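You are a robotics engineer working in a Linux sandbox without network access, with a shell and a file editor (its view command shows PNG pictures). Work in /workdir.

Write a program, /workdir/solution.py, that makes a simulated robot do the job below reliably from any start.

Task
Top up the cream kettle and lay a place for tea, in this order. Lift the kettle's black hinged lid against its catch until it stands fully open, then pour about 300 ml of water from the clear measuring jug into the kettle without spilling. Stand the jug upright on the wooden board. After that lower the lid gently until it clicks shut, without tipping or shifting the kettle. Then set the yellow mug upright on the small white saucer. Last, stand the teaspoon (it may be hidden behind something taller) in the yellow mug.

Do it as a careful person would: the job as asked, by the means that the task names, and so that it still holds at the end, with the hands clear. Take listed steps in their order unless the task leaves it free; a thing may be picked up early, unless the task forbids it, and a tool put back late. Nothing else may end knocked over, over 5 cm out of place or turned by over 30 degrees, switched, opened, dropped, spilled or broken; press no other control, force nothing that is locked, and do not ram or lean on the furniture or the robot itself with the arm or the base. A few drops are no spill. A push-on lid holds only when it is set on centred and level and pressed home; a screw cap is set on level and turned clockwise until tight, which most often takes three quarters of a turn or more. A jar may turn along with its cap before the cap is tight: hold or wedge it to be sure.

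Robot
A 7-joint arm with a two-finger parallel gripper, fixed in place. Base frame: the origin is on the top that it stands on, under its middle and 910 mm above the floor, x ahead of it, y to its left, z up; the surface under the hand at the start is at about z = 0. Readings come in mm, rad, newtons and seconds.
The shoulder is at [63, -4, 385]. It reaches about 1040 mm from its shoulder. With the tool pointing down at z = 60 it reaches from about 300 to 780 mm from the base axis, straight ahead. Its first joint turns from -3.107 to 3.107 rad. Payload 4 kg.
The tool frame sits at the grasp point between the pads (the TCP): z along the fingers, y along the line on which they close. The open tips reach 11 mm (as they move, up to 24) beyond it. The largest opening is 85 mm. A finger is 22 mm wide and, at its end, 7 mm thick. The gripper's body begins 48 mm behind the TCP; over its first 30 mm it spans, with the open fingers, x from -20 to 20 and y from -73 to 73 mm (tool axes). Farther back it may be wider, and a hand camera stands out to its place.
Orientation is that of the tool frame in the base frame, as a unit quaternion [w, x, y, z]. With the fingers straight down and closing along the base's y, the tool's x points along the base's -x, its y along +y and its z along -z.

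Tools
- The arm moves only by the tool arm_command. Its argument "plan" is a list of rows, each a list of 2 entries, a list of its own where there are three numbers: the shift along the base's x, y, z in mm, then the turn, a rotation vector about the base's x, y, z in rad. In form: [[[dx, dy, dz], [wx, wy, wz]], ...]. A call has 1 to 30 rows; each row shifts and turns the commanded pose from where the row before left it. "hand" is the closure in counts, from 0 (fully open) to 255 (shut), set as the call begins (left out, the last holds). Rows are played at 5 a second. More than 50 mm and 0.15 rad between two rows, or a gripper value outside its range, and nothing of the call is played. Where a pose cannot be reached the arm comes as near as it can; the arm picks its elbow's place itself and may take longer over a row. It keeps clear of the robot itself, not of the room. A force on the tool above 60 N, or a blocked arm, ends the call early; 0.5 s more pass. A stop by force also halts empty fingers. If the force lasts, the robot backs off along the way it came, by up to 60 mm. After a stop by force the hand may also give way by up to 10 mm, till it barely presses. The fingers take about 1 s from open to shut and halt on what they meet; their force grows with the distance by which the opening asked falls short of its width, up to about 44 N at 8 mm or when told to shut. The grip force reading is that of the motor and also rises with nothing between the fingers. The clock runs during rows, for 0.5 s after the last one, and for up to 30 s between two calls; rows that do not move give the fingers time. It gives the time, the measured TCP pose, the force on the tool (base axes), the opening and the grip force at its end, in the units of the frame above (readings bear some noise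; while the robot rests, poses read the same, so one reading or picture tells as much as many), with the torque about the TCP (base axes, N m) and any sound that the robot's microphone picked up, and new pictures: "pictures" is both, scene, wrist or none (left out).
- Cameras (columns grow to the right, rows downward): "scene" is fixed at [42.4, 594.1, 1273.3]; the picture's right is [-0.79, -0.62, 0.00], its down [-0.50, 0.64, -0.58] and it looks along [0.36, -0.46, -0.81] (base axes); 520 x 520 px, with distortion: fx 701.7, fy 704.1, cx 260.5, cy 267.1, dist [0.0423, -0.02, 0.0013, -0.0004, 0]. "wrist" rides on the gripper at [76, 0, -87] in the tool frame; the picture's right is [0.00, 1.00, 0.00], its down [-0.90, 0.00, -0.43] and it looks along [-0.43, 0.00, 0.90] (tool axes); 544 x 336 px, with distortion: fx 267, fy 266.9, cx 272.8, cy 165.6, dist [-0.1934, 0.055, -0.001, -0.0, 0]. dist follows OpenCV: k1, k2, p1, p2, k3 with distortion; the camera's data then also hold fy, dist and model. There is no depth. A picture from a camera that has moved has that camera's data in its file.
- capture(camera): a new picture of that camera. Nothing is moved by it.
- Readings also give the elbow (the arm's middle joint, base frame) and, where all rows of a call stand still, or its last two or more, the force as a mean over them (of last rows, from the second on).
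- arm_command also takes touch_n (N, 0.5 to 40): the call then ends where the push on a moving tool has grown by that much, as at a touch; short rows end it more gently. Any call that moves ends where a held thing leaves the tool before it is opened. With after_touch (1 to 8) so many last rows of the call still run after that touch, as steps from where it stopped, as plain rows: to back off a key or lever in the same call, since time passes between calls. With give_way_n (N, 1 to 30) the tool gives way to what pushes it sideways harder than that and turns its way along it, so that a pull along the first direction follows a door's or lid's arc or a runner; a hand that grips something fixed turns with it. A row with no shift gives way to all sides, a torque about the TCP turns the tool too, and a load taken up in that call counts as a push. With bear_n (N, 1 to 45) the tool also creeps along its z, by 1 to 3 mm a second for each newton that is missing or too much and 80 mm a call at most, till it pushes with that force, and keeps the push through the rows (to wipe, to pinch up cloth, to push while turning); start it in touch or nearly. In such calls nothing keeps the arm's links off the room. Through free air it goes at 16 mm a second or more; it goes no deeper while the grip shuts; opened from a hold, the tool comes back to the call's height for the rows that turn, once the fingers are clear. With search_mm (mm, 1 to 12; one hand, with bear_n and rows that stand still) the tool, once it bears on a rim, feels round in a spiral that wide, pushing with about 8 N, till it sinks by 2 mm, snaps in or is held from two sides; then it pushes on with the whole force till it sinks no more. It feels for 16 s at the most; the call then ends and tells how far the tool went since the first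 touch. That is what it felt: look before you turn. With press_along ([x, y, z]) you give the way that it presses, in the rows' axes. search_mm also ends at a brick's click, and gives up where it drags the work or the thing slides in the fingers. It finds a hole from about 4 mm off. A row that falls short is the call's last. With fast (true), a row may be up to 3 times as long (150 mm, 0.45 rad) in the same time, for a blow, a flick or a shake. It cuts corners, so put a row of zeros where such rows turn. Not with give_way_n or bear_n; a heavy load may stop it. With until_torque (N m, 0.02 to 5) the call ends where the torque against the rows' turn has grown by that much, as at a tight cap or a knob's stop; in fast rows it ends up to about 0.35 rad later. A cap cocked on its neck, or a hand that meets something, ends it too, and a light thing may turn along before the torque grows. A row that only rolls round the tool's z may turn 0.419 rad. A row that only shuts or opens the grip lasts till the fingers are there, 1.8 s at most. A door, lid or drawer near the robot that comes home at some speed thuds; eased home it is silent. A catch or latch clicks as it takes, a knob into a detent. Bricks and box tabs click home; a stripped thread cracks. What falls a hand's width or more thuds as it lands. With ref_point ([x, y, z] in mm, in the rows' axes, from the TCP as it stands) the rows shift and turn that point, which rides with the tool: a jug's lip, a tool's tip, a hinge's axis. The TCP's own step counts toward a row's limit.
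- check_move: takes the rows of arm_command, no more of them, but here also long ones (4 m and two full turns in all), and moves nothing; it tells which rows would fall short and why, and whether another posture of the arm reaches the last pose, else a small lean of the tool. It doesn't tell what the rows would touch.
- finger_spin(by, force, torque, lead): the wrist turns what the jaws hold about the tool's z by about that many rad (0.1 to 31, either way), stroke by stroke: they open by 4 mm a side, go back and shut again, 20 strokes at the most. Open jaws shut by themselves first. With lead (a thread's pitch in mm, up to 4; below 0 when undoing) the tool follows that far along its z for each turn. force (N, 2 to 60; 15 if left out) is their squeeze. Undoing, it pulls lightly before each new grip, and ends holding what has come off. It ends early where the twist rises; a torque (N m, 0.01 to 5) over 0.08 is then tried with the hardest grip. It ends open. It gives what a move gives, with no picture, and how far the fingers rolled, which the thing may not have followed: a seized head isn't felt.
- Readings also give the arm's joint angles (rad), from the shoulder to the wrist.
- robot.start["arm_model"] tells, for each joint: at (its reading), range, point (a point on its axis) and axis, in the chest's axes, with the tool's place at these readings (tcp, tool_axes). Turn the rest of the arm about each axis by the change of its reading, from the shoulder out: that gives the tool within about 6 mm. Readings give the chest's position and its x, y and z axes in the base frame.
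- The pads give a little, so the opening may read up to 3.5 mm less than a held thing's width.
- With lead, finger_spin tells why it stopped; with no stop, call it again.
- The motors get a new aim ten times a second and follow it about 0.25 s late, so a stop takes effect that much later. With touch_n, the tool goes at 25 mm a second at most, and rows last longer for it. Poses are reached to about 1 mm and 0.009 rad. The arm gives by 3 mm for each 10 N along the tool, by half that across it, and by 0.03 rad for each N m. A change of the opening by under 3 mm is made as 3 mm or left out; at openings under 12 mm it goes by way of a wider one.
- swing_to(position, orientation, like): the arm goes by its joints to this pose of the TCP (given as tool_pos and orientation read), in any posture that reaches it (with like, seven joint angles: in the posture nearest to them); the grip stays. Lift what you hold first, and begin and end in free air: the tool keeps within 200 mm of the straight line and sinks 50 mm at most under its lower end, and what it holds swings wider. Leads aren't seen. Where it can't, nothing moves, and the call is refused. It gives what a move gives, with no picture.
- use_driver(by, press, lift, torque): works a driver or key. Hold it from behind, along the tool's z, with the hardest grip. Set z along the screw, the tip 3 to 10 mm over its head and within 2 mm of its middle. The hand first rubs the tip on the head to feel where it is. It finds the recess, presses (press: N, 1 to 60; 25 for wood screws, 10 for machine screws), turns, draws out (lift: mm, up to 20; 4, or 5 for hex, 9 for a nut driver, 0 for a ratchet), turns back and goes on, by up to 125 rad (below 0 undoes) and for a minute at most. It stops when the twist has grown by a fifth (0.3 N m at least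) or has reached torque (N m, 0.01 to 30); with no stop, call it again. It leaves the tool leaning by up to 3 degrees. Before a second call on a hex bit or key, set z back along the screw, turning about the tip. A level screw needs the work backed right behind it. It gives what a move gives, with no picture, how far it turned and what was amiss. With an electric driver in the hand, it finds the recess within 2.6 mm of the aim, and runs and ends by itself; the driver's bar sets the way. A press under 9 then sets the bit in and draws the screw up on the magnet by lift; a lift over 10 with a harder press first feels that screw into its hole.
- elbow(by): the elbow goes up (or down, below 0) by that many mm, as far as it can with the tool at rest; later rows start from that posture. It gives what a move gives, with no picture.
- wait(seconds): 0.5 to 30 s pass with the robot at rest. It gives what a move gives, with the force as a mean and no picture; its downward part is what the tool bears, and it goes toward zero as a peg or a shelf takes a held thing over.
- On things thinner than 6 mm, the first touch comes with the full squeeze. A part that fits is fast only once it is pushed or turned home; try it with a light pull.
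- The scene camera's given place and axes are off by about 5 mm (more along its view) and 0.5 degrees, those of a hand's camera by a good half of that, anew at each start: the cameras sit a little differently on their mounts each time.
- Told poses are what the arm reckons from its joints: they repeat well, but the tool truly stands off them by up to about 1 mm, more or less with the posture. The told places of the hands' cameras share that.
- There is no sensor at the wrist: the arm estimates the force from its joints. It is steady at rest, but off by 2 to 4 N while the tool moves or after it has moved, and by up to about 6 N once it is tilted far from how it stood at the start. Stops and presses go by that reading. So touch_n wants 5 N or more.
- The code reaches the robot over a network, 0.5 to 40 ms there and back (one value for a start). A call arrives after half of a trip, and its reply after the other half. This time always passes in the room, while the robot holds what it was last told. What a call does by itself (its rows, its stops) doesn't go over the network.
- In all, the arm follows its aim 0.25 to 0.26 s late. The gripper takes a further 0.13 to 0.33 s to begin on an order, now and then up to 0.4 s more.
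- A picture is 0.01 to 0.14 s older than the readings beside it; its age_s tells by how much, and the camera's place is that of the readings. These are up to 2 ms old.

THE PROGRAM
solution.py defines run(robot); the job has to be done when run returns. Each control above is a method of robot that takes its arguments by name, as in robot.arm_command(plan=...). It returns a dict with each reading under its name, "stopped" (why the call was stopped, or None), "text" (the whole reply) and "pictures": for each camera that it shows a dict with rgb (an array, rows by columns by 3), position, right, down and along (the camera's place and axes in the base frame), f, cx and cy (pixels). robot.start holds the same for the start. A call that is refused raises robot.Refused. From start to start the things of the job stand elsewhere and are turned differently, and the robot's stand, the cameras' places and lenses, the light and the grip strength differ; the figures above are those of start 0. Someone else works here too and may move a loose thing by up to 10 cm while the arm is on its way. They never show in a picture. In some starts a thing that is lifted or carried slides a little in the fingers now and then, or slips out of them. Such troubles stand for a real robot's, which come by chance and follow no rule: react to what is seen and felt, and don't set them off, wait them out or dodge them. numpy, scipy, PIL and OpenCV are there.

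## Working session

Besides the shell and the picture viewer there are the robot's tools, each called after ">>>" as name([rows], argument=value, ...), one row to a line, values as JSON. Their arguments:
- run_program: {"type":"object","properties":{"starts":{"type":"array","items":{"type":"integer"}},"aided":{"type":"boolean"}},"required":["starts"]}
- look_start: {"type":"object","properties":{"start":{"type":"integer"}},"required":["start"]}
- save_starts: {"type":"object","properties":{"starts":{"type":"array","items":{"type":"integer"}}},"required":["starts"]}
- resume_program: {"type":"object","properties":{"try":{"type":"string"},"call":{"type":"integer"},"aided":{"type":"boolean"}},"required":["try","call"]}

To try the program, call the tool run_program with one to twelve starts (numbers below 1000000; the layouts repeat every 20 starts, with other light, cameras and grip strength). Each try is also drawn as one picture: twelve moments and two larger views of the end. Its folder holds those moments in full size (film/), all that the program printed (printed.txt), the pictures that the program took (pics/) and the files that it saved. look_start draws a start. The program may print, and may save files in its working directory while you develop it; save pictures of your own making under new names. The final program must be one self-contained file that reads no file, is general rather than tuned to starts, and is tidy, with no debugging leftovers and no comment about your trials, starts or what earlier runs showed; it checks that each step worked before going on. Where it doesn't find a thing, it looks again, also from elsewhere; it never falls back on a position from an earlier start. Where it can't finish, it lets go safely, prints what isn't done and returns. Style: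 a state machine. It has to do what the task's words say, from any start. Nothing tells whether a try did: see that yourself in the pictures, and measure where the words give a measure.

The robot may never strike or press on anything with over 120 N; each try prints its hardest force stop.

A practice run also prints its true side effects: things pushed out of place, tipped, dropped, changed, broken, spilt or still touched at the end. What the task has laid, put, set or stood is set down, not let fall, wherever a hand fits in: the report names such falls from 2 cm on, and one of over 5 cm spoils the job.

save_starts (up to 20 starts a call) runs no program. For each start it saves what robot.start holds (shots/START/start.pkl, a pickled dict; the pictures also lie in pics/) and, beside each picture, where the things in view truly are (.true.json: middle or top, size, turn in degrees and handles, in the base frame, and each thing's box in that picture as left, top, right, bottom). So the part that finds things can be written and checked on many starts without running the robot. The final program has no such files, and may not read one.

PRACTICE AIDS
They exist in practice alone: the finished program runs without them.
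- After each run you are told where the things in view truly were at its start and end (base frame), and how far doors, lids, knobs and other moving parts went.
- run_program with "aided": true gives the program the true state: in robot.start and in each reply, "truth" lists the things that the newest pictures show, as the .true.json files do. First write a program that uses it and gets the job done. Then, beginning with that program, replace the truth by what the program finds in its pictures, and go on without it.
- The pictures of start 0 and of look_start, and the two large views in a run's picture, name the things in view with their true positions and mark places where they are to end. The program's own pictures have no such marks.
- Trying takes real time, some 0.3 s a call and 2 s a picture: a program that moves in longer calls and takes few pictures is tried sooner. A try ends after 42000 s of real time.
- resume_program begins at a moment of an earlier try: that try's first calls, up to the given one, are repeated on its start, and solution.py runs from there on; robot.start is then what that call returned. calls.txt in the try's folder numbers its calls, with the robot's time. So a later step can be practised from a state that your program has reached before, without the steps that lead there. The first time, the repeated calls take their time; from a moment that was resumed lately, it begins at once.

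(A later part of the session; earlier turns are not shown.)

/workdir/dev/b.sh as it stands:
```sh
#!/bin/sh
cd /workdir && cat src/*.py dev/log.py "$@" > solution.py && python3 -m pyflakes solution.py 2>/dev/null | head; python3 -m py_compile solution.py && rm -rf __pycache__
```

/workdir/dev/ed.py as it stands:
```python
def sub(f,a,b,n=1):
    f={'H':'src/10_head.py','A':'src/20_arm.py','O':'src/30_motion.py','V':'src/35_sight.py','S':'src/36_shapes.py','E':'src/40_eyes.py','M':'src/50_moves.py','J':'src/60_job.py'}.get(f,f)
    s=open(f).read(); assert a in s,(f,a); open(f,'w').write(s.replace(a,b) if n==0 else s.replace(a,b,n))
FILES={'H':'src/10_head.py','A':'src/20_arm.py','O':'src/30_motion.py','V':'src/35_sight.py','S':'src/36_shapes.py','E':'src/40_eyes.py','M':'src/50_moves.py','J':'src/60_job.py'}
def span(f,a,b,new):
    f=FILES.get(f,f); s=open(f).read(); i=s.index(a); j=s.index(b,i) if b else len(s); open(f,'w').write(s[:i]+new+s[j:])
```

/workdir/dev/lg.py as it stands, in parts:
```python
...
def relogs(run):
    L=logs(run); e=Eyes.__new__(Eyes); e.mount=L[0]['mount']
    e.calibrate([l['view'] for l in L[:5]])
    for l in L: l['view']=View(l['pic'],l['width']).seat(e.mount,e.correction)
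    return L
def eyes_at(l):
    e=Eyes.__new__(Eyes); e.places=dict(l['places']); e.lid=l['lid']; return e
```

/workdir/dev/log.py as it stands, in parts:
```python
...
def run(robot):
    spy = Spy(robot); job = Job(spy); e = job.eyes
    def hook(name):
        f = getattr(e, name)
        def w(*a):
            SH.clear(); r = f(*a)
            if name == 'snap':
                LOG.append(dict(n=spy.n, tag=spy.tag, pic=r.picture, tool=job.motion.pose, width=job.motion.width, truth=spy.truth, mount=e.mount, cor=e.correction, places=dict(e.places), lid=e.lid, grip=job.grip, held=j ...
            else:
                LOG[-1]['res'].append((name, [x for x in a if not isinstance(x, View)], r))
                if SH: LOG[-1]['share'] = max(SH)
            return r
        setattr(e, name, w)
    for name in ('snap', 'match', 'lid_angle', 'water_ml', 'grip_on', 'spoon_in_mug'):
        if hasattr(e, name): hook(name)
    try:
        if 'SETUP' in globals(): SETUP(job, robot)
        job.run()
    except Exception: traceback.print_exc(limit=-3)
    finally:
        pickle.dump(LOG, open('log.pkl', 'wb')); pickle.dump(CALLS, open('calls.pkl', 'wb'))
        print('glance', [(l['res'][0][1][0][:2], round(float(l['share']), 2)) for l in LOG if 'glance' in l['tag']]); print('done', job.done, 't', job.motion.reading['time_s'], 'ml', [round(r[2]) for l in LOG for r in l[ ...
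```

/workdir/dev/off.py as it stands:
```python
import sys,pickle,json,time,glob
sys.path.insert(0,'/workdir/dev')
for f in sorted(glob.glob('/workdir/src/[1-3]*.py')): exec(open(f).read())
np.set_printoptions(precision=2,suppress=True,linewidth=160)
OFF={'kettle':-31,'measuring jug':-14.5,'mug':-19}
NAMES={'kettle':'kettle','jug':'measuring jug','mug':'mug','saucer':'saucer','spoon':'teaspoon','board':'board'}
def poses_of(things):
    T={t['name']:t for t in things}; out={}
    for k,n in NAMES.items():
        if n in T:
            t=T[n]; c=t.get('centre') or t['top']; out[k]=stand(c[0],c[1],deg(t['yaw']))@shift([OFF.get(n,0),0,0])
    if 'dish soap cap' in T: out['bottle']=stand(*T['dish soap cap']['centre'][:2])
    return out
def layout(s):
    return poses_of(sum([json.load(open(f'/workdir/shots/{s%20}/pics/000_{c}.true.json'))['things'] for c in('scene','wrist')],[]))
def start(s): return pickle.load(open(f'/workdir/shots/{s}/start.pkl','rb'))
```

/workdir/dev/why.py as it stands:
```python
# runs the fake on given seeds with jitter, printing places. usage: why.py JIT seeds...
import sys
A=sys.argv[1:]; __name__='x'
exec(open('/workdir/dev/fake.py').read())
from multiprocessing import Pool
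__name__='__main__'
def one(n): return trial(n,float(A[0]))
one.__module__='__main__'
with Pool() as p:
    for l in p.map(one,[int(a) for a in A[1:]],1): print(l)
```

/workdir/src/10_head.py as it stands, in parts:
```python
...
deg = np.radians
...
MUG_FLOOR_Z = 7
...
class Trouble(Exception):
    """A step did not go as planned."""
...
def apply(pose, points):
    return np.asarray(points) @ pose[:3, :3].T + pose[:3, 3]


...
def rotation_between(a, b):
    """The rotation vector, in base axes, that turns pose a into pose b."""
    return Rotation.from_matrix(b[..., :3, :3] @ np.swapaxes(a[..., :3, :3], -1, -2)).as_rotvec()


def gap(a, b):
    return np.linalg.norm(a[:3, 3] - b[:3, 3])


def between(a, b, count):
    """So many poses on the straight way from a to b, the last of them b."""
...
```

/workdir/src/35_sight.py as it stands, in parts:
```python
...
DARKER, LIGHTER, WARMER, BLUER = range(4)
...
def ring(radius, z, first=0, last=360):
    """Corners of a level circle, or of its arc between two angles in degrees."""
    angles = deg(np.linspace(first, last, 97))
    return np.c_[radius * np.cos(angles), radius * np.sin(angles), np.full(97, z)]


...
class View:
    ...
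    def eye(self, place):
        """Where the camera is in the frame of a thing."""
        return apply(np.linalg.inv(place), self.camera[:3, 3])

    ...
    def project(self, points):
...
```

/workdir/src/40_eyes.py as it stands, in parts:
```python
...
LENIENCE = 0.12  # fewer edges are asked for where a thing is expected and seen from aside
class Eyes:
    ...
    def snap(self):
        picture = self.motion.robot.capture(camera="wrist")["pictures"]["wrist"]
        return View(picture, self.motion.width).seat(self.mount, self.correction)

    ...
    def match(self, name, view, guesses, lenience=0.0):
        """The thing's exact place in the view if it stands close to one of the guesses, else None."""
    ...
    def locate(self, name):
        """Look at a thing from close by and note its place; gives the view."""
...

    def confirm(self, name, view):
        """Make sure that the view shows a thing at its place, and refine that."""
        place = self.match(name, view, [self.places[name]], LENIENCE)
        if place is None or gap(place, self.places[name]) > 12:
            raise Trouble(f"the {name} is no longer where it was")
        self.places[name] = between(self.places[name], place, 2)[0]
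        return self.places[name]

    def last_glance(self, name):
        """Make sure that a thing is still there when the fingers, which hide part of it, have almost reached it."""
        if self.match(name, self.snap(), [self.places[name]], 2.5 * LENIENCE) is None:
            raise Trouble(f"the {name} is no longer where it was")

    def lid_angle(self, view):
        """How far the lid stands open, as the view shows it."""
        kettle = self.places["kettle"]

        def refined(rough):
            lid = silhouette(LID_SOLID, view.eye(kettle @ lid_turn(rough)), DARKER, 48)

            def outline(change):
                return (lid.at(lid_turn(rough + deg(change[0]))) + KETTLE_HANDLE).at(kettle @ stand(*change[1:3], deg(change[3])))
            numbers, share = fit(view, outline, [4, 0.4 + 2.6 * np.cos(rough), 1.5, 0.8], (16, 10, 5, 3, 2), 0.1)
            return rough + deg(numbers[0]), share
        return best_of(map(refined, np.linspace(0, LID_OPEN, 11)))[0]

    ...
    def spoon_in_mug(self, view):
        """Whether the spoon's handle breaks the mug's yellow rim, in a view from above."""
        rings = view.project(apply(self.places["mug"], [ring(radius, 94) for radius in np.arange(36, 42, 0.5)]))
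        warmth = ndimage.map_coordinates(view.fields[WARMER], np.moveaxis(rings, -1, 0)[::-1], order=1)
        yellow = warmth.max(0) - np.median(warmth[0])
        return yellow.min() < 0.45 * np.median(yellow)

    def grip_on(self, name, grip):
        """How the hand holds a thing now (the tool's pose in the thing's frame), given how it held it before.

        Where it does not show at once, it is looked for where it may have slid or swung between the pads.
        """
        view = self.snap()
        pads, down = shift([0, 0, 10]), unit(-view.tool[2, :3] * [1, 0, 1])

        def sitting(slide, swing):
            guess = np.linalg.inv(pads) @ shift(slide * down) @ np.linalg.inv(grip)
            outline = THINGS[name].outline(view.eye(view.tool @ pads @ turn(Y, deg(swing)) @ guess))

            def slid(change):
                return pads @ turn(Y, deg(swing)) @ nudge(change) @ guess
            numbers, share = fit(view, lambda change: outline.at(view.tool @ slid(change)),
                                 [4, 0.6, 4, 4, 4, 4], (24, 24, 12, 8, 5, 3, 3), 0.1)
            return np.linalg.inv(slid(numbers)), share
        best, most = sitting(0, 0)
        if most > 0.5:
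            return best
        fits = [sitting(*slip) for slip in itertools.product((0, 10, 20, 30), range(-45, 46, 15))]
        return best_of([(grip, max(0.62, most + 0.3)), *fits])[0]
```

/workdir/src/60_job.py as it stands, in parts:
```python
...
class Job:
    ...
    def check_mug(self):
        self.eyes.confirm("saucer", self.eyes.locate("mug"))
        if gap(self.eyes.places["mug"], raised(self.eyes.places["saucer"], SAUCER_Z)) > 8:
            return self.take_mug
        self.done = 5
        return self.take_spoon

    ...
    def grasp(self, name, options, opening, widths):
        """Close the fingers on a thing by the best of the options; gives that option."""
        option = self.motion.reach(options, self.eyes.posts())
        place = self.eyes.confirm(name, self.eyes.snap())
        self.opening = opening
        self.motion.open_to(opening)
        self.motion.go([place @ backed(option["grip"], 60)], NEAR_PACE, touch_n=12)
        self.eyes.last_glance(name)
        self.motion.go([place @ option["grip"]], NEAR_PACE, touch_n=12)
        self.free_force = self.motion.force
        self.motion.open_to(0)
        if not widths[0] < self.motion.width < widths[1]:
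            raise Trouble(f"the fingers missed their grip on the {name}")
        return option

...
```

View /workdir/view/a.png

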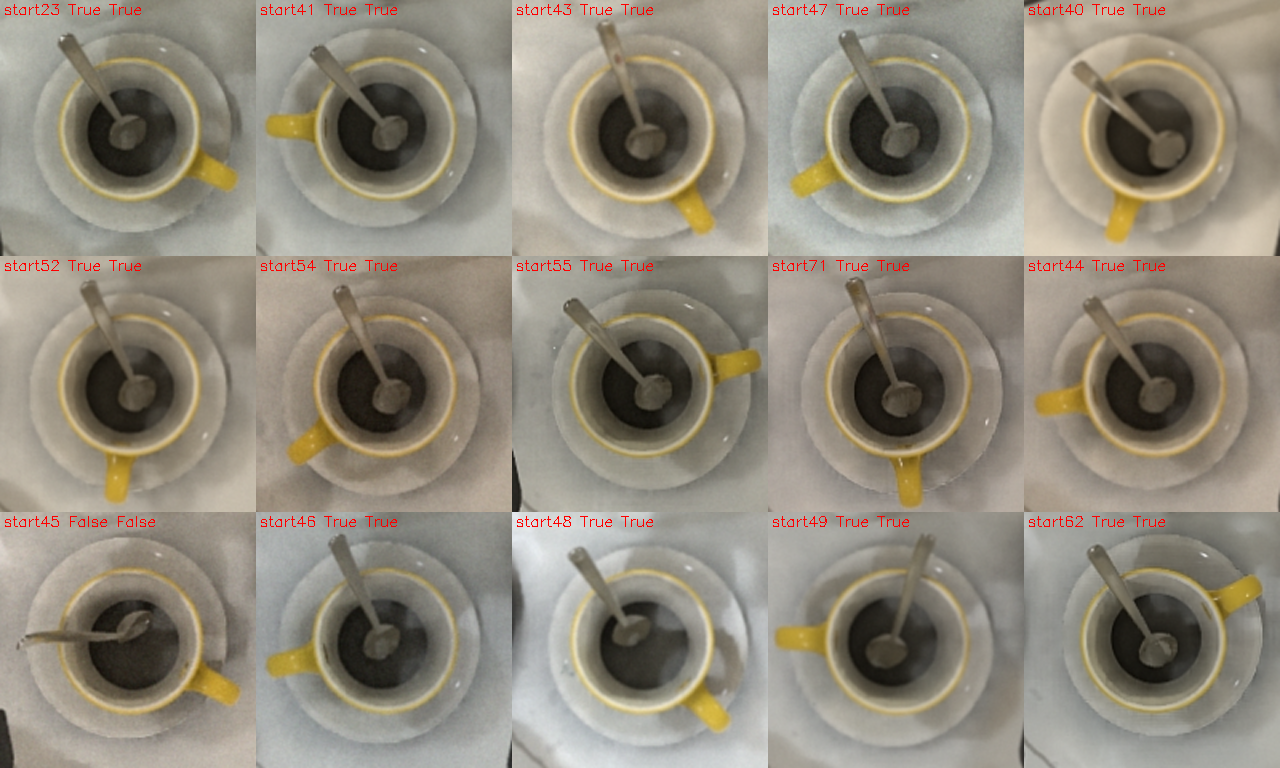

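```bash
cd /workdir && export OMP_NUM_THREADS=1 OPENBLAS_NUM_THREADS=1; cat > /tmp/sp.py <<'E'
exec(open('/workdir/dev/lg.py').read())
def samp(v,f,P,pts): return ndimage.map_coordinates(f,np.moveaxis(v.project(apply(P,pts)),-1,0)[::-1],order=1)
def fine(r,z):
    a=np.linspace(0,2*np.pi,240,endpoint=False); return np.c_[r*np.cos(a),r*np.sin(a),0*a+z]
A={True:[],False:[]}
for run in sys.argv[1:]:
    sh=[]
    for l in relogs(run):
        ms=[x for x in l['res'] if x[0]=='match' and x[1][0]=='mug' and x[2] is not None]
        if 'check_mug' in l['tag'] and l.get('share'): sh.append(round(l['share'],2))
        if not ms or 'locate' not in l['tag']: continue
        v=l['view']; P=eyes_at(l).match('mug',v,[ms[-1][2]],.2)
        if P is None: continue
        has='check_spoon' in l['tag']
        w=samp(v,v.fields[WARMER],P,np.array([fine(r,94) for r in np.arange(36,42,.5)])); y=w.max(0)-np.median(w[0])
        li=samp(v,v.fields[LIGHTER],P,np.array([fine(r,95) for r in np.arange(35,39,.5)])).max(0)
        dip=(ndimage.median_filter(li,41,mode='wrap')-li).max()
        g=np.hypot(*np.gradient(ndimage.gaussian_filter(v.fields[LIGHTER],.8)))
        fl=samp(v,g,P,np.array([fine(r,7) for r in np.arange(3,27,1.5)]))
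        yd=(y/ndimage.median_filter(y,41,mode='wrap')).min()
        A[has].append((y.min()/np.median(y),yd,dip,np.percentile(fl,95),np.percentile(fl,90)))
        if has and '45' in run: print('45',np.round(A[has][-1],3))
    print(run,sh,end='; ')
print()
for k in A:
    a=np.array(A[k]); print(k,len(a))
    for c in a.T: print('   ',np.sort(c).round(3)[[0,1,2,len(c)//2,-3,-2,-1]])
E
python3 /tmp/sp.py $(ls runs | grep -E '^01[5-9]')
```

```text
015_start0 []; 015_start12 []; 016_start21 []; 016_start23 []; 016_start27 []; 016_start31 []; 017_start41 []; 017_start43 []; 017_start47 []; 017_start51 []; 018_start40 []; 018_start42 []; 018_start52 []; 018_start54 []; 018_start55 []; 018_start71 []; 019_start44 [np.float64(0.95), np.float64(0.97)]; 45 [0.48 0.57 0.57 0.22 0.15]
019_start45 [np.float64(0.91)]; 019_start46 [np.float64(0.95)]; 019_start48 [np.float64(0.95)]; 019_start49 [np.float64(0.91)]; 019_start62 [np.float64(0.97)]; 
True 17
    [-0.38 -0.16 -0.14  0.07  0.21  0.23  0.48]
    [-0.47 -0.18 -0.14  0.07  0.25  0.28  0.57]
    [0.18 0.2  0.22 0.26 0.42 0.57 0.63]
    [0.14 0.17 0.19 0.22 0.25 0.26 0.27]
    [0.1  0.14 0.15 0.18 0.22 0.22 0.22]
False 49
    [-0.24 -0.14  0.34  0.74  0.79  0.8   0.81]
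    [-4.78 -3.33  0.55  0.8   0.87  0.88  0.88]
    [0.03 0.03 0.04 0.06 0.09 0.1  0.11]
    [0.03 0.05 0.05 0.06 0.16 0.17 0.21]
    [0.03 0.04 0.04 0.04 0.06 0.06 0.14]
```

```bash
cd /workdir && export OMP_NUM_THREADS=1 OPENBLAS_NUM_THREADS=1; sed -i "s/        if has and '45' in run: print('45',np.round(A\[has\]\[-1\],3))/        if (has and (dip<.24 or yd>.3)) or (not has and (yd<.7 or dip>.08 or np.percentile(fl,95)>.1)): print(run,l['n'],has,v.eye(P).round(),np.round(A[has][-1],3))/; s/    print(run,sh,end='; ')//" /tmp/sp.py; python3 /tmp/sp.py $(ls runs | grep -E '^01[5-9]') | head -24
```

```text
015_start0 233 False [ 12.   3. 328.] [0.79 0.86 0.08 0.05 0.04]
015_start12 256 True [ 10.   4. 335.] [-0.38 -0.47  0.22  0.22  0.18]
016_start23 181 False [ 12.  -8. 331.] [0.71 0.8  0.09 0.05 0.04]
016_start23 246 True [  7.  -4. 332.] [0.2  0.24 0.24 0.21 0.14]
017_start43 147 False [ 12.  -4. 327.] [0.74 0.69 0.08 0.05 0.04]
017_start43 213 True [ 10.  -2. 327.] [0.23 0.28 0.2  0.2  0.16]
017_start47 160 False [ 68.  36. 380.] [0.54 0.72 0.06 0.16 0.06]
018_start40 164 False [ 94.  15. 385.] [-0.24 -3.33  0.04  0.21  0.14]
018_start40 167 False [  9.   5. 332.] [0.77 0.55 0.06 0.06 0.04]
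018_start42 159 False [ 12.  -1. 330.] [0.8  0.88 0.1  0.06 0.04]
018_start52 160 False [-12. -54. 386.] [0.34 0.69 0.05 0.08 0.04]
018_start52 163 False [  9.   3. 387.] [0.5  0.61 0.04 0.08 0.05]
018_start52 186 False [ 11.   3. 334.] [0.75 0.82 0.08 0.06 0.04]
018_start52 245 True [  9.   3. 334.] [-0.16 -0.18  0.18  0.2   0.16]
018_start54 169 False [ 17.   1. 332.] [0.63 0.78 0.09 0.05 0.04]
018_start54 213 True [ 10.  -1. 332.] [-0.14 -0.14  0.23  0.24  0.21]
018_start55 159 False [ 11.  -4. 382.] [0.73 0.74 0.05 0.11 0.06]
018_start55 183 False [ 14.  -4. 329.] [0.75 0.88 0.09 0.06 0.05]
018_start71 231 True [ 13.  -0. 326.] [-0.11 -0.12  0.24  0.22  0.18]
019_start44 199 False [ 74. -10. 383.] [-0.14 -4.78  0.05  0.17  0.05]
019_start44 261 False [ 11.   1. 331.] [0.78 0.85 0.11 0.05 0.04]
019_start45 257 True [ 10.  -3. 326.] [0.48 0.57 0.57 0.22 0.15]
019_start48 180 False [ 10.  -1. 332.] [0.7  0.62 0.09 0.06 0.04]
```

```bash
cd /workdir && export OMP_NUM_THREADS=1 OPENBLAS_NUM_THREADS=1; cat > /tmp/e4.py <<'E'
exec(open('dev/ed.py').read())
span('E','''        """Whether the spoon's handle breaks''','''    def grip_on''','''        """Whether, in a view from above, the spoon's handle dims the mug's rim and its bowl breaks up the mug's floor."""
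        def sampled(field, radii, z):
            pixels = view.project(apply(self.places["mug"], [ring(radius, z) for radius in radii]))
            return ndimage.map_coordinates(field, np.moveaxis(pixels, -1, 0)[::-1], order=1)
        rim = sampled(view.fields[LIGHTER], np.arange(35, 39, 0.5), 95).max(0)
        floor = sampled(ndimage.gaussian_gradient_magnitude(view.fields[LIGHTER], 0.8), np.arange(3, 27, 1.5), MUG_FLOOR_Z)
        return (ndimage.median_filter(rim, 17, mode="wrap") - rim).max() + np.percentile(floor, 95) > 0.25

''')
span('E','''    def confirm(self, name, view):''','''    def lid_angle''','''    def confirm(self, name, view):
        """Whether the view shows a thing at its place. That is refined where both agree on how the thing is turned."""
        known = self.places[name]
        place = self.match(name, view, [known], LENIENCE)
        if place is None or gap(place, known) > 12:
            return False
        if np.linalg.norm(rotation_between(known, place)) < deg(3):
            self.places[name] = between(known, place, 2)[0]
        return True

    def glimpse(self, name):
        """Whether a thing is still there when the fingers, which hide part of it, have almost reached it."""
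        return self.match(name, self.snap(), [self.places[name]], 2.5 * LENIENCE) is not None

''')
sub('J','''        place = self.eyes.confirm(name, self.eyes.snap())
''','''        if not self.eyes.confirm(name, self.eyes.snap()):
            raise Trouble(f"the {name} is no longer where it was")
        place = self.eyes.places[name]
''')
sub('J','''        self.eyes.last_glance(name)
''','''        if not self.eyes.glimpse(name):
            raise Trouble(f"the {name} is gone from under the fingers")
''')
sub('J','''        self.eyes.confirm("saucer", self.eyes.locate("mug"))
''','''        if not self.eyes.confirm("saucer", self.eyes.locate("mug")):
            self.eyes.locate("saucer")
''')
sub('dev/log.py',"if 'glance' in l['tag']","if 'glimpse' in l['tag']")
E
python3 /tmp/e4.py; cat > /tmp/sp2.py <<'E'
exec(open('/workdir/dev/lg.py').read())
src=open('/workdir/src/40_eyes.py').read().replace("95) > 0.25","95)"); exec(src)
A={True:[],False:[]}
for run in sys.argv[1:]:
    for l in relogs(run):
        ms=[x for x in l['res'] if x[0]=='match' and x[1][0]=='mug' and x[2] is not None]
        if not ms or 'locate' not in l['tag']: continue
        v=l['view']; e=eyes_at(l); P=e.match('mug',v,[ms[-1][2]],.2)
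        if P is None or np.hypot(*v.eye(P)[:2])>50: continue
        e.places['mug']=P; A['check_spoon' in l['tag']].append(round(float(e.spoon_in_mug(v)),2))
for k in A: print(k,sorted(A[k]))
E
python3 /tmp/sp2.py $(ls runs | grep -E '^01[5-9]'); grep -n "confirm\|glance" dev/fake.py dev/why.py
```

```text
True [0.39, 0.41, 0.44, 0.45, 0.45, 0.48, 0.48, 0.49, 0.5, 0.51, 0.51, 0.54, 0.55, 0.58, 0.71, 0.8, 0.83]
False [0.1, 0.1, 0.1, 0.1, 0.11, 0.11, 0.11, 0.11, 0.11, 0.11, 0.11, 0.11, 0.11, 0.12, 0.12, 0.12, 0.12, 0.12, 0.12, 0.12, 0.12, 0.12, 0.12, 0.12, 0.12, 0.12, 0.13, 0.13, 0.13, 0.13, 0.13, 0.13, 0.13, 0.13, 0.13, 0.14, 0.14, 0.14, 0.14, 0.14, 0.15, 0.15, 0.16, 0.16, 0.17]
```

```bash
cd /workdir && export OMP_NUM_THREADS=1 OPENBLAS_NUM_THREADS=1; cat dev/fake.py | head -120; sh dev/b.sh; python3 dev/fake.py 0 6 2>&1 | tail -12
```

```text
# kinematic stand-in for the robot: checks the planning on all layouts. usage: fake.py FIRST LAST [jitter]
exec(open('/workdir/dev/off.py').read())
for f in sorted(glob.glob('/workdir/src/[4-9]*.py')): exec(open(f).read())
def clear(arm,q,posts,balls):
    poses, places, _ = arm.forward(q); t = np.linspace(0, 1, 6)[:, None]
    links = [places[:, None, a] * (1 - t) + places[:, None, b] * t for a, b in ((2, 3), (3, 5), (5, 6))]
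    return room(np.concatenate(links + [balls[:, :3] @ poses[:, :3, :3].transpose(0, 2, 1) + poses[:, None, :3, 3]], 1),np.r_[np.full(18, LINK_RADIUS), balls[:, 3]],posts)
class Fake:
    class Refused(Exception): pass
    def __init__(s,st):
        s.start=st; s.arm=Arm(st); s.q=np.array(st['joint angles']); s.cmd=s.arm.forward(s.q[None])[0][0]; s.w=85.; s.t=0; s.swings=0; s.job=None; s.low=(1e9,''); s.bottle=None
    def reply(s,stopped=None):
        p=s.arm.forward(s.q[None])[0][0]
        return {'tool_pos':p[:3,3],'orientation':np.roll(Rotation.from_matrix(p[:3,:3]).as_quat(),1),'joint angles':s.q.copy(),'width':s.w,'text':'click','stopped':stopped,'time_s':s.t,'ft_force':[0,0,0]}
    def arm_command(s,plan,pictures=None,hand=None,**k):
        assert len(plan)<=30
        if hand is not None: s.w=np.interp(hand,[0,100,200,255],[85,52.4,18.4,0]) if hand<255 else s.expect
        for d,w in plan:
            assert np.linalg.norm(d)<=50 and np.linalg.norm(w)<=.15
            s.cmd[:3,3]+=d; s.cmd[:3,:3]=Rotation.from_rotvec(w).as_matrix()@s.cmd[:3,:3]
            q,e=s.arm.settle(s.q[None],s.cmd[None],6); s.q=q[0]; s.t+=.2
            if s.bottle is not None:
                c=clear(s.arm,q,[(*s.bottle[:2,3],32,195)]+[(*apply(s.bottle,[-250,y,0])[:2],30,420) for y in(20,-40,-100,-160,-200)],s.job.motion.balls)[0]
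                if c<s.low[0]: s.low=(round(c),s.job.state,s.cmd[:3,3].round(),s.cmd[:3,2].round(1))
            if e[0]>3: s.cmd=s.arm.forward(q)[0][0]; return s.reply('fell short %s'%s.q.round(1))
        s.t+=.5
        return s.reply()
    def check_move(s,plan): assert len(plan)<=30; return {'text':''}
    def wait(s,seconds): s.t+=seconds; return s.reply()
    def swing_to(s,position,orientation,like):
        s.q=np.array(like); s.cmd=s.arm.forward(s.q[None])[0][0]; s.t+=8; s.swings+=1; return s.reply()
def trial(n,jit):
    rng=np.random.default_rng(n); T=layout(n); r=Fake(start(n%20)); r.bottle=T.pop('bottle',None)
    if r.bottle is None: r.bottle=stand(*(T['saucer'][:2,3]+[-609,-34]))
    if n%20==11: r.bottle=r.bottle@turn(Z,deg(35))
    if jit:
        for _ in range(100):
            k=rng.choice(list(T)); a=rng.uniform(0,7); P=shift([jit*np.cos(a),jit*np.sin(a),0])@T[k]@turn(Z,rng.uniform(-.5,.5)); b=cover(THINGS[k].posts)
            if room(apply(P,b[:,:3])[None],b[:,3],[(*apply(Q,[x,y,0])[:2],R,h) for m,Q in T.items() if m!=k for x,y,R,h in THINGS[m].posts])[0]>15: T[k]=P; break
    j=Job(r); r.job=j; e=j.eyes; notes=[]
    e.snap=lambda:type('V',(),dict(tool=np.eye(4),hide=lambda s,p:0))(); e.calibrate=lambda v:None; e.candidates=lambda n,v:[T[n]]
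    e.match=lambda n,v,g,l=0:g[0]; globals()['search']=lambda *a:[]; e.grip_on=lambda n,g:g
    e.water_ml=lambda v:390 if j.water is None else j.water
    e.lid_angle=lambda v:LID_OPEN if e.lid<.5 else 0
    e.spoon_in_mug=lambda v:True
    g0=j.grasp
    def grasp(name,options,opening,widths):
        r.expect=np.mean(widths); notes.append(f"{name}{options[0]['score']:.1f}" if options else name+'-'); return g0(name,options,opening,widths)
    j.grasp=grasp
    for nm in 'take_stock open_lid take_jug pour stand_jug check_jug shut_lid take_mug set_mug check_mug take_spoon stand_spoon check_spoon'.split():
        def wrapd(f=getattr(j,nm),nm=nm):
            def g(): j.state=nm; return f()
            g.__name__=nm; return g
        setattr(j,nm,wrapd())
    import io,contextlib; out=io.StringIO(); t0=time.time()
    with contextlib.redirect_stdout(out): j.run()
    if jit: notes.insert(0,f"[{k}({T[k][0,3]:.0f},{T[k][1,3]:.0f},{np.degrees(yaw_of(T[k])):.0f})]")
    return f"{n} done {j.done} t{r.t:.0f} cpu{time.time()-t0:.0f} sw{r.swings} bottle{r.low if r.low[0]<50 else ''} {' '.join(notes[:12])} {dict(Counter(out.getvalue().splitlines())) or ''}"
if __name__=='__main__':
    from multiprocessing import Pool
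    jit=float(sys.argv[3]) if len(sys.argv)>3 else 0
    with Pool() as p:
        for l in p.starmap(trial,[(n,jit) for n in range(int(sys.argv[1]),int(sys.argv[2]))]): print(l)
0 done 6 t384 cpu18 sw6 bottle kettle3.9 jug10.2 jug5.6 kettle3.9 mug7.1 spoon12.0 spoon7.6 
1 done 6 t384 cpu18 sw5 bottle kettle3.1 jug11.9 jug7.4 kettle3.7 mug7.6 spoon12.0 spoon7.7 
2 done 6 t350 cpu16 sw6 bottle(34, 'stand_jug', array([ 503., -446.,  334.]), array([ 0.6,  0.6, -0.6])) kettle3.1 jug6.1 kettle3.9 mug7.6 spoon6.5 
3 done 6 t397 cpu21 sw6 bottle kettle3.5 jug10.6 jug7.0 kettle3.7 mug7.6 spoon12.1 spoon8.0 
4 done 6 t404 cpu16 sw6 bottle kettle3.9 jug11.3 jug6.8 kettle3.8 mug7.9 spoon12.0 spoon7.7 
5 done 6 t366 cpu14 sw6 bottle kettle3.9 jug11.9 jug7.6 kettle3.8 mug7.8 spoon7.8 
```

>>> run_program(starts=[50,53,56,57,58,59])

```text
start 50: the program ran to its end; ended at 372 s after 193 calls; force stops 0; side effects: none; picture: runs/020_start50/film.png
truly, at the start (base frame, mm): kettle lid middle [627.0, -67.0, 199.0], turned to -0.0 degrees (shut 0.0, open 82.0); measuring jug middle [399.0, 170.0, 73.0], turned 40.0 degrees; kettle middle [628.0, -39.0, 98.0], turned 90.0 degrees; board top [380.0, -80.0, 14.0], turned 0.0 degrees; mug middle [631.0, -230.0, 48.0], turned -145.0 degrees; saucer top [805.0, -163.0, 6.0], turned 88.0 degrees; teaspoon middle [659.0, 193.0, 7.0], turned -19.0 degrees; mug yellow top [646.0, -220.0, 7.0], turned -145.0 degrees
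truly, at the end (base frame, mm): kettle lid middle [628.0, -16.0, 256.0], turned to 81.9 degrees (shut 0.0, open 82.0); measuring jug middle [399.0, 170.0, 73.0], turned 40.0 degrees; kettle middle [628.0, -38.0, 98.0], turned 89.0 degrees; board top [380.0, -80.0, 14.0], turned 0.0 degrees; mug middle [631.0, -230.0, 48.0], turned -145.0 degrees; saucer top [805.0, -163.0, 6.0], turned 88.0 degrees; teaspoon middle [659.0, 193.0, 7.0], turned -19.0 degrees; wooden board middle [380.0, -80.0, 7.0], turned 0.0 degrees; kettle switch middle [725.0, -15.0, 22.0], turned to 0.0 degrees (shut 0.0, open 14.0)
truly, parts that move: kettle lid turns from 0 (shut) to 82 (open) degrees: -0 at the start, -0 to 82 on the way, 81.9 at the end; tap lever turns from 0 (shut) to 40 (open) degrees: 0 at the start, 0 to 0 on the way, 0 at the end; tap temperature dial turns from 0 (shut) to 60 (open) degrees: 0 at the start, 0 to 0 on the way, 0 at the end; kettle switch turns from 0 (shut) to 14 (open) degrees: -0 at the start, -0 to -0 on the way, 0 at the end
take_jug: the jug is gone from under the fingers
take_jug: the jug is gone from under the fingers
take_jug: the jug is gone from under the fingers
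take_jug: the jug is gone from under the fingers
take_jug: the jug is gone from under the fingers
take_jug: the jug is gone from under the fingers
take_jug: the jug is gone from under the fingers
take_jug: the jug is gone from under the fingers
Not done: pour the water, stand the jug on the board, shut the lid, set the mug on the saucer, stand the spoon in the mug
glance [('ke', 0.91), ('ju', 0.28), ('ju', 0.28), ('ju', 0.28), ('ju', 0.28), ('ju', 0.28), ('ju', 0.28), ('ju', 0.28), ('ju', 0.28)]
done 1 t 372.1 ml [409, 397, 409, 409, 380, 409, 395, 393] lid [75.7]

start 53: the program ran to its end; ended at 482 s after 233 calls; force stops 0; side effects: none; picture: runs/020_start53/film.png
truly, at the start (base frame, mm): kettle lid middle [668.0, -43.0, 199.0], turned to -0.0 degrees (shut 0.0, open 82.0); measuring jug middle [522.0, 258.0, 73.0], turned -72.0 degrees; kettle middle [665.0, -15.0, 98.0], turned 97.0 degrees; board top [310.0, -61.0, 14.0], turned -179.0 degrees; mug middle [681.0, -236.0, 48.0], turned 179.0 degrees; saucer top [850.0, -180.0, 6.0], turned 0.0 degrees; teaspoon middle [665.0, 231.0, 7.0], turned 113.0 degrees; dish soap cap middle [243.0, -224.0, 183.0], turned -110.0 degrees; wooden board middle [310.0, -61.0, 7.0], turned -179.0 degrees
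truly, at the end (base frame, mm): kettle lid middle [668.0, -44.0, 199.0], turned to -0.0 degrees (shut 0.0, open 82.0); measuring jug middle [298.0, -59.0, 87.0], turned 165.0 degrees; kettle middle [665.0, -16.0, 98.0], turned 97.0 degrees; mug middle [837.0, -172.0, 54.0], turned 153.0 degrees; saucer top [850.0, -180.0, 6.0], turned 0.0 degrees; teaspoon middle [866.0, -169.0, 75.0], turned -138.0 degrees; mug yellow top [852.0, -180.0, 13.0], turned 153.0 degrees; saucer middle [850.0, -180.0, 10.0], turned 0.0 degrees; cereal bowl middle [850.0, -360.0, 34.0], turned 0.0 degrees; kettle switch middle [757.0, 20.0, 22.0], turned to 0.0 degrees (shut 0.0, open 14.0); kettle base middle [912.0, 20.0, 12.0], turned 0.0 degrees; ramekin middle [665.0, -430.0, 23.0], turned 0.0 degrees; dish rack middle [1200.0, -260.0, 63.0], turned 0.0 degrees; kettle base cord middle [956.0, 196.0, 6.0]
truly, parts that move: kettle lid turns from 0 (shut) to 82 (open) degrees: -0 at the start, -0 to 82 on the way, -0 at the end; tap lever turns from 0 (shut) to 40 (open) degrees: 0 at the start, 0 to 0 on the way, 0 at the end; tap temperature dial turns from 0 (shut) to 60 (open) degrees: 0 at the start, 0 to 0 on the way, 0 at the end; kettle switch turns from 0 (shut) to 14 (open) degrees: -0 at the start, -0 to -0 on the way, 0 at the end; tap spout turns from 0 (shut) to -55 (open) degrees: 0 at the start, 0 to 0 on the way, 0 at the end; hand soap pump slides from 0 (shut) to 14 (open) mm: -0 at the start, -0 to -0 on the way, -0 at the end
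take_mug: the mug is gone from under the fingers
glance [('ke', 0.96), ('ju', 1.0), ('ju', 0.8), ('ke', 0.71), ('mu', 0.1), ('mu', 0.95), ('sp', 0.81)]
done 6 t 482.2 ml [391, 391, 93] lid [76.6, 0.7]

start 56: the program ran to its end; ended at 496 s after 230 calls; force stops 0; side effects: none; picture: runs/020_start56/film.png
truly, at the start (base frame, mm): kettle lid middle [684.0, 48.0, 199.0], turned to -0.0 degrees (shut 0.0, open 82.0); measuring jug middle [480.0, 217.0, 73.0], turned -49.0 degrees; kettle middle [682.0, 76.0, 98.0], turned 95.0 degrees; board top [430.0, -16.0, 14.0], turned 172.0 degrees; mug middle [744.0, -173.0, 48.0], turned 76.0 degrees; saucer top [900.0, -180.0, 6.0], turned 0.0 degrees; teaspoon middle [728.0, 323.0, 7.0], turned 30.0 degrees
truly, at the end (base frame, mm): kettle lid middle [685.0, 48.0, 199.0], turned to -0.0 degrees (shut 0.0, open 82.0); measuring jug middle [416.0, -16.0, 87.0], turned 170.0 degrees; kettle middle [682.0, 76.0, 98.0], turned 96.0 degrees; mug middle [911.0, -167.0, 54.0], turned 59.0 degrees; saucer top [900.0, -180.0, 6.0], turned 0.0 degrees; teaspoon middle [919.0, -181.0, 75.0], turned -168.0 degrees; mug yellow top [902.0, -182.0, 13.0], turned 59.0 degrees; saucer middle [900.0, -180.0, 10.0], turned 0.0 degrees; cereal bowl middle [900.0, -360.0, 34.0], turned 0.0 degrees; kettle base middle [962.0, 20.0, 12.0], turned 0.0 degrees; kettle switch middle [776.0, 109.0, 22.0], turned to 0.0 degrees (shut 0.0, open 14.0); ramekin middle [715.0, -430.0, 23.0], turned 0.0 degrees; dish rack middle [1250.0, -260.0, 63.0], turned 0.0 degrees; kettle base cord middle [1006.0, 196.0, 6.0]
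truly, parts that move: kettle lid turns from 0 (shut) to 82 (open) degrees: -0 at the start, -0 to 82 on the way, -0 at the end; tap spout turns from 0 (shut) to -55 (open) degrees: 0 at the start, 0 to 0 on the way, 0 at the end; tap lever turns from 0 (shut) to 40 (open) degrees: 0 at the start, 0 to 0 on the way, 0 at the end; kettle switch turns from 0 (shut) to 14 (open) degrees: -0 at the start, -0 to -0 on the way, 0 at the end; tap temperature dial turns from 0 (shut) to 60 (open) degrees: 0 at the start, 0 to 0 on the way, 0 at the end
glance [('ke', 0.92), ('ju', 0.94), ('ju', 0.77), ('ke', 0.89), ('mu', 0.94), ('sp', 0.92), ('sp', 0.87)]
done 6 t 495.7 ml [392, 394, 74] lid [78.5, 0.4]

start 57: the program ran to its end; ended at 522 s after 246 calls; force stops 0; side effects: none; picture: runs/020_start57/film.png
truly, at the start (base frame, mm): kettle lid middle [715.0, 46.0, 199.0], turned to -0.0 degrees (shut 0.0, open 82.0); measuring jug middle [483.0, 149.0, 73.0], turned -64.0 degrees; kettle middle [719.0, 18.0, 98.0], turned -81.0 degrees; board top [480.0, -130.0, 14.0], turned 0.0 degrees; mug middle [700.0, -225.0, 48.0], turned -169.0 degrees; saucer top [900.0, -230.0, 6.0], turned 0.0 degrees; teaspoon middle [708.0, 219.0, 7.0], turned 133.0 degrees; dish soap cap middle [293.0, -274.0, 183.0], turned -110.0 degrees; kettle switch middle [627.0, -20.0, 22.0], turned to -0.0 degrees (shut 0.0, open 14.0)
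truly, at the end (base frame, mm): kettle lid middle [716.0, 46.0, 199.0], turned to -0.0 degrees (shut 0.0, open 82.0); measuring jug middle [538.0, -99.0, 87.0], turned 62.0 degrees; kettle middle [720.0, 18.0, 98.0], turned -82.0 degrees; mug middle [886.0, -229.0, 54.0], turned -180.0 degrees; saucer top [900.0, -230.0, 6.0], turned 0.0 degrees; teaspoon middle [925.0, -225.0, 77.0], turned -166.0 degrees; mug yellow top [904.0, -229.0, 13.0], turned -180.0 degrees; saucer middle [900.0, -230.0, 10.0], turned 0.0 degrees; cereal bowl middle [900.0, -410.0, 34.0], turned 0.0 degrees; kettle base middle [962.0, -30.0, 12.0], turned 0.0 degrees; ramekin middle [715.0, -480.0, 23.0], turned 0.0 degrees; dish rack middle [1250.0, -310.0, 63.0], turned 0.0 degrees
truly, parts that move: kettle lid turns from 0 (shut) to 82 (open) degrees: -0 at the start, -0 to 82 on the way, -0 at the end; kettle switch turns from 0 (shut) to 14 (open) degrees: -0 at the start, -0 to -0 on the way, 0 at the end; tap spout turns from 0 (shut) to -55 (open) degrees: 0 at the start, 0 to 0 on the way, 0 at the end; tap lever turns from 0 (shut) to 40 (open) degrees: 0 at the start, 0 to 0 on the way, 0 at the end; tap temperature dial turns from 0 (shut) to 60 (open) degrees: 0 at the start, 0 to 0 on the way, 0 at the end
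take_mug: the mug is no longer where it was
glance [('ke', 0.92), ('ju', 0.93), ('ju', 0.81), ('ke', 0.89), ('mu', 0.87), ('sp', 0.88), ('sp', 0.92)]
done 6 t 522.1 ml [394, 391, 80] lid [79.1, 2.1]

start 58: the program ran to its end; ended at 440 s after 217 calls; force stops 0; side effects: none; picture: runs/020_start58/film.png
truly, at the start (base frame, mm): kettle lid middle [684.0, 29.0, 199.0], turned to -0.0 degrees (shut 0.0, open 82.0); measuring jug middle [468.0, 251.0, 73.0], turned -105.0 degrees; kettle middle [682.0, 57.0, 98.0], turned 96.0 degrees; board top [397.0, -70.0, 14.0], turned -174.0 degrees; mug middle [637.0, -139.0, 48.0], turned 154.0 degrees; saucer top [859.0, -166.0, 6.0], turned -93.0 degrees; teaspoon middle [663.0, 290.0, 7.0], turned -33.0 degrees; dish soap cap middle [243.0, -224.0, 183.0], turned -110.0 degrees; dish soap bottle middle [243.0, -224.0, 95.0], turned -110.0 degrees; dish brush middle [418.0, -397.0, -22.0], turned 32.0 degrees; lettuce scrap middle [405.0, -437.0, 3.0], turned -24.0 degrees
truly, at the end (base frame, mm): kettle lid middle [684.0, 29.0, 199.0], turned to -0.0 degrees (shut 0.0, open 82.0); measuring jug middle [382.0, -58.0, 87.0], turned 171.0 degrees; kettle middle [682.0, 57.0, 98.0], turned 95.0 degrees; mug middle [847.0, -152.0, 54.0], turned 139.0 degrees; saucer top [859.0, -166.0, 6.0], turned -93.0 degrees; teaspoon middle [880.0, -158.0, 77.0], turned -161.0 degrees; mug yellow top [861.0, -164.0, 13.0], turned 139.0 degrees; saucer middle [859.0, -166.0, 10.0], turned -93.0 degrees; cereal bowl middle [850.0, -360.0, 34.0], turned 0.0 degrees; kettle base middle [912.0, 20.0, 12.0], turned 0.0 degrees; kettle switch middle [776.0, 90.0, 22.0], turned to 0.0 degrees (shut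 0.0, open 14.0); ramekin middle [665.0, -430.0, 23.0], turned 0.0 degrees; dish rack middle [1200.0, -260.0, 63.0], turned 0.0 degrees; kettle base cord middle [956.0, 196.0, 6.0]
truly, parts that move: kettle lid turns from 0 (shut) to 82 (open) degrees: -0 at the start, -0 to 82 on the way, -0 at the end; tap lever turns from 0 (shut) to 40 (open) degrees: 0 at the start, 0 to 0 on the way, 0 at the end; tap temperature dial turns from 0 (shut) to 60 (open) degrees: 0 at the start, 0 to 0 on the way, 0 at the end; kettle switch turns from 0 (shut) to 14 (open) degrees: -0 at the start, -0 to -0 on the way, 0 at the end; tap spout turns from 0 (shut) to -55 (open) degrees: 0 at the start, 0 to 0 on the way, 0 at the end
glance [('ke', 0.85), ('ju', 1.0), ('ju', 0.81), ('ke', 0.94), ('mu', 0.77), ('sp', 0.94)]
done 6 t 439.8 ml [387, 386, 71] lid [76.9, 3.1]

start 59: the program ran to its end; ended at 633 s after 420 calls; force stops 0; side effects: dish brush tipped; mug yellow tipped; dish brush was pushed out of place; picture: runs/020_start59/film.png
truly, at the start (base frame, mm): kettle lid middle [594.0, -20.0, 199.0], turned to -0.0 degrees (shut 0.0, open 82.0); measuring jug middle [380.0, 176.0, 73.0], turned 21.0 degrees; kettle middle [593.0, -48.0, 98.0], turned -92.0 degrees; board top [395.0, -79.0, 14.0], turned -90.0 degrees; mug middle [657.0, -278.0, 48.0], turned -117.0 degrees; saucer top [900.0, -188.0, 6.0], turned 179.0 degrees; teaspoon middle [664.0, 235.0, 7.0], turned 13.0 degrees; mug yellow top [665.0, -262.0, 7.0], turned -117.0 degrees
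truly, at the end (base frame, mm): kettle lid middle [595.0, -22.0, 199.0], turned to -0.0 degrees (shut 0.0, open 82.0); measuring jug middle [394.0, -21.0, 87.0], turned 33.0 degrees; kettle middle [594.0, -50.0, 98.0], turned -91.0 degrees; board top [395.0, -79.0, 14.0], turned -90.0 degrees; mug middle [583.0, -280.0, 31.0], turned -90.0 degrees; saucer top [900.0, -188.0, 6.0], turned 179.0 degrees; teaspoon middle [664.0, 235.0, 7.0], turned 13.0 degrees; mug yellow top [624.0, -264.0, 38.0], turned -90.0 degrees; dish soap bottle middle [243.0, -224.0, 95.0], turned -110.0 degrees; lettuce scrap middle [406.0, -437.0, 3.0], turned -24.0 degrees; blender jar middle [248.0, -377.0, -101.0], turned 0.0 degrees; dish brush middle [313.0, -402.0, -112.0], turned 54.0 degrees; wooden board middle [395.0, -79.0, 7.0], turned -90.0 degrees; kettle switch middle [497.0, -72.0, 22.0], turned to 0.0 degrees (shut 0.0, open 14.0); ramekin middle [665.0, -430.0, 23.0], turned 0.0 degrees
truly, parts that move: kettle lid turns from 0 (shut) to 82 (open) degrees: -0 at the start, -0 to 82 on the way, -0 at the end; kettle switch turns from 0 (shut) to 14 (open) degrees: -0 at the start, -0 to -0 on the way, 0 at the end; tap lever turns from 0 (shut) to 40 (open) degrees: 0 at the start, 0 to 0 on the way, 0 at the end; tap temperature dial turns from 0 (shut) to 60 (open) degrees: 0 at the start, 0 to 0 on the way, 0 at the end; tap spout turns from 0 (shut) to -55 (open) degrees: 0 at the start, 0 to 0 on the way, 0 at the end
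take_mug: the arm was stopped: stopped in row 8: the held thing left the tool; the commanded pose is now the measured one
take_mug: the mug was not found
take_mug: the mug was not found
Traceback (most recent call last):
  File "solution.py", line 1543, in w
    SH.clear(); r = f(*a)
                    ~^^^^
  File "solution.py", line 851, in snap
    picture = self.motion.robot.capture(camera="wrist")["pictures"]["wrist"]
              ~~~~~~~~~~~~~~~~~~~~~~~~~^^^^^^^^^^^^^^^^
  File "solution.py", line 1528, in call
    if s.n > MAXCALLS: raise RuntimeError('too many calls')
                       ^^^^^^^^^^^^^^^^^^^^^^^^^^^^^^^^^^^^
RuntimeError: too many calls
glance [('ke', 0.89), ('ju', 0.71), ('ke', 0.68), ('mu', 0.9)]
done 4 t 632.5 ml [406, 121] lid [81.5, 2.4]
```

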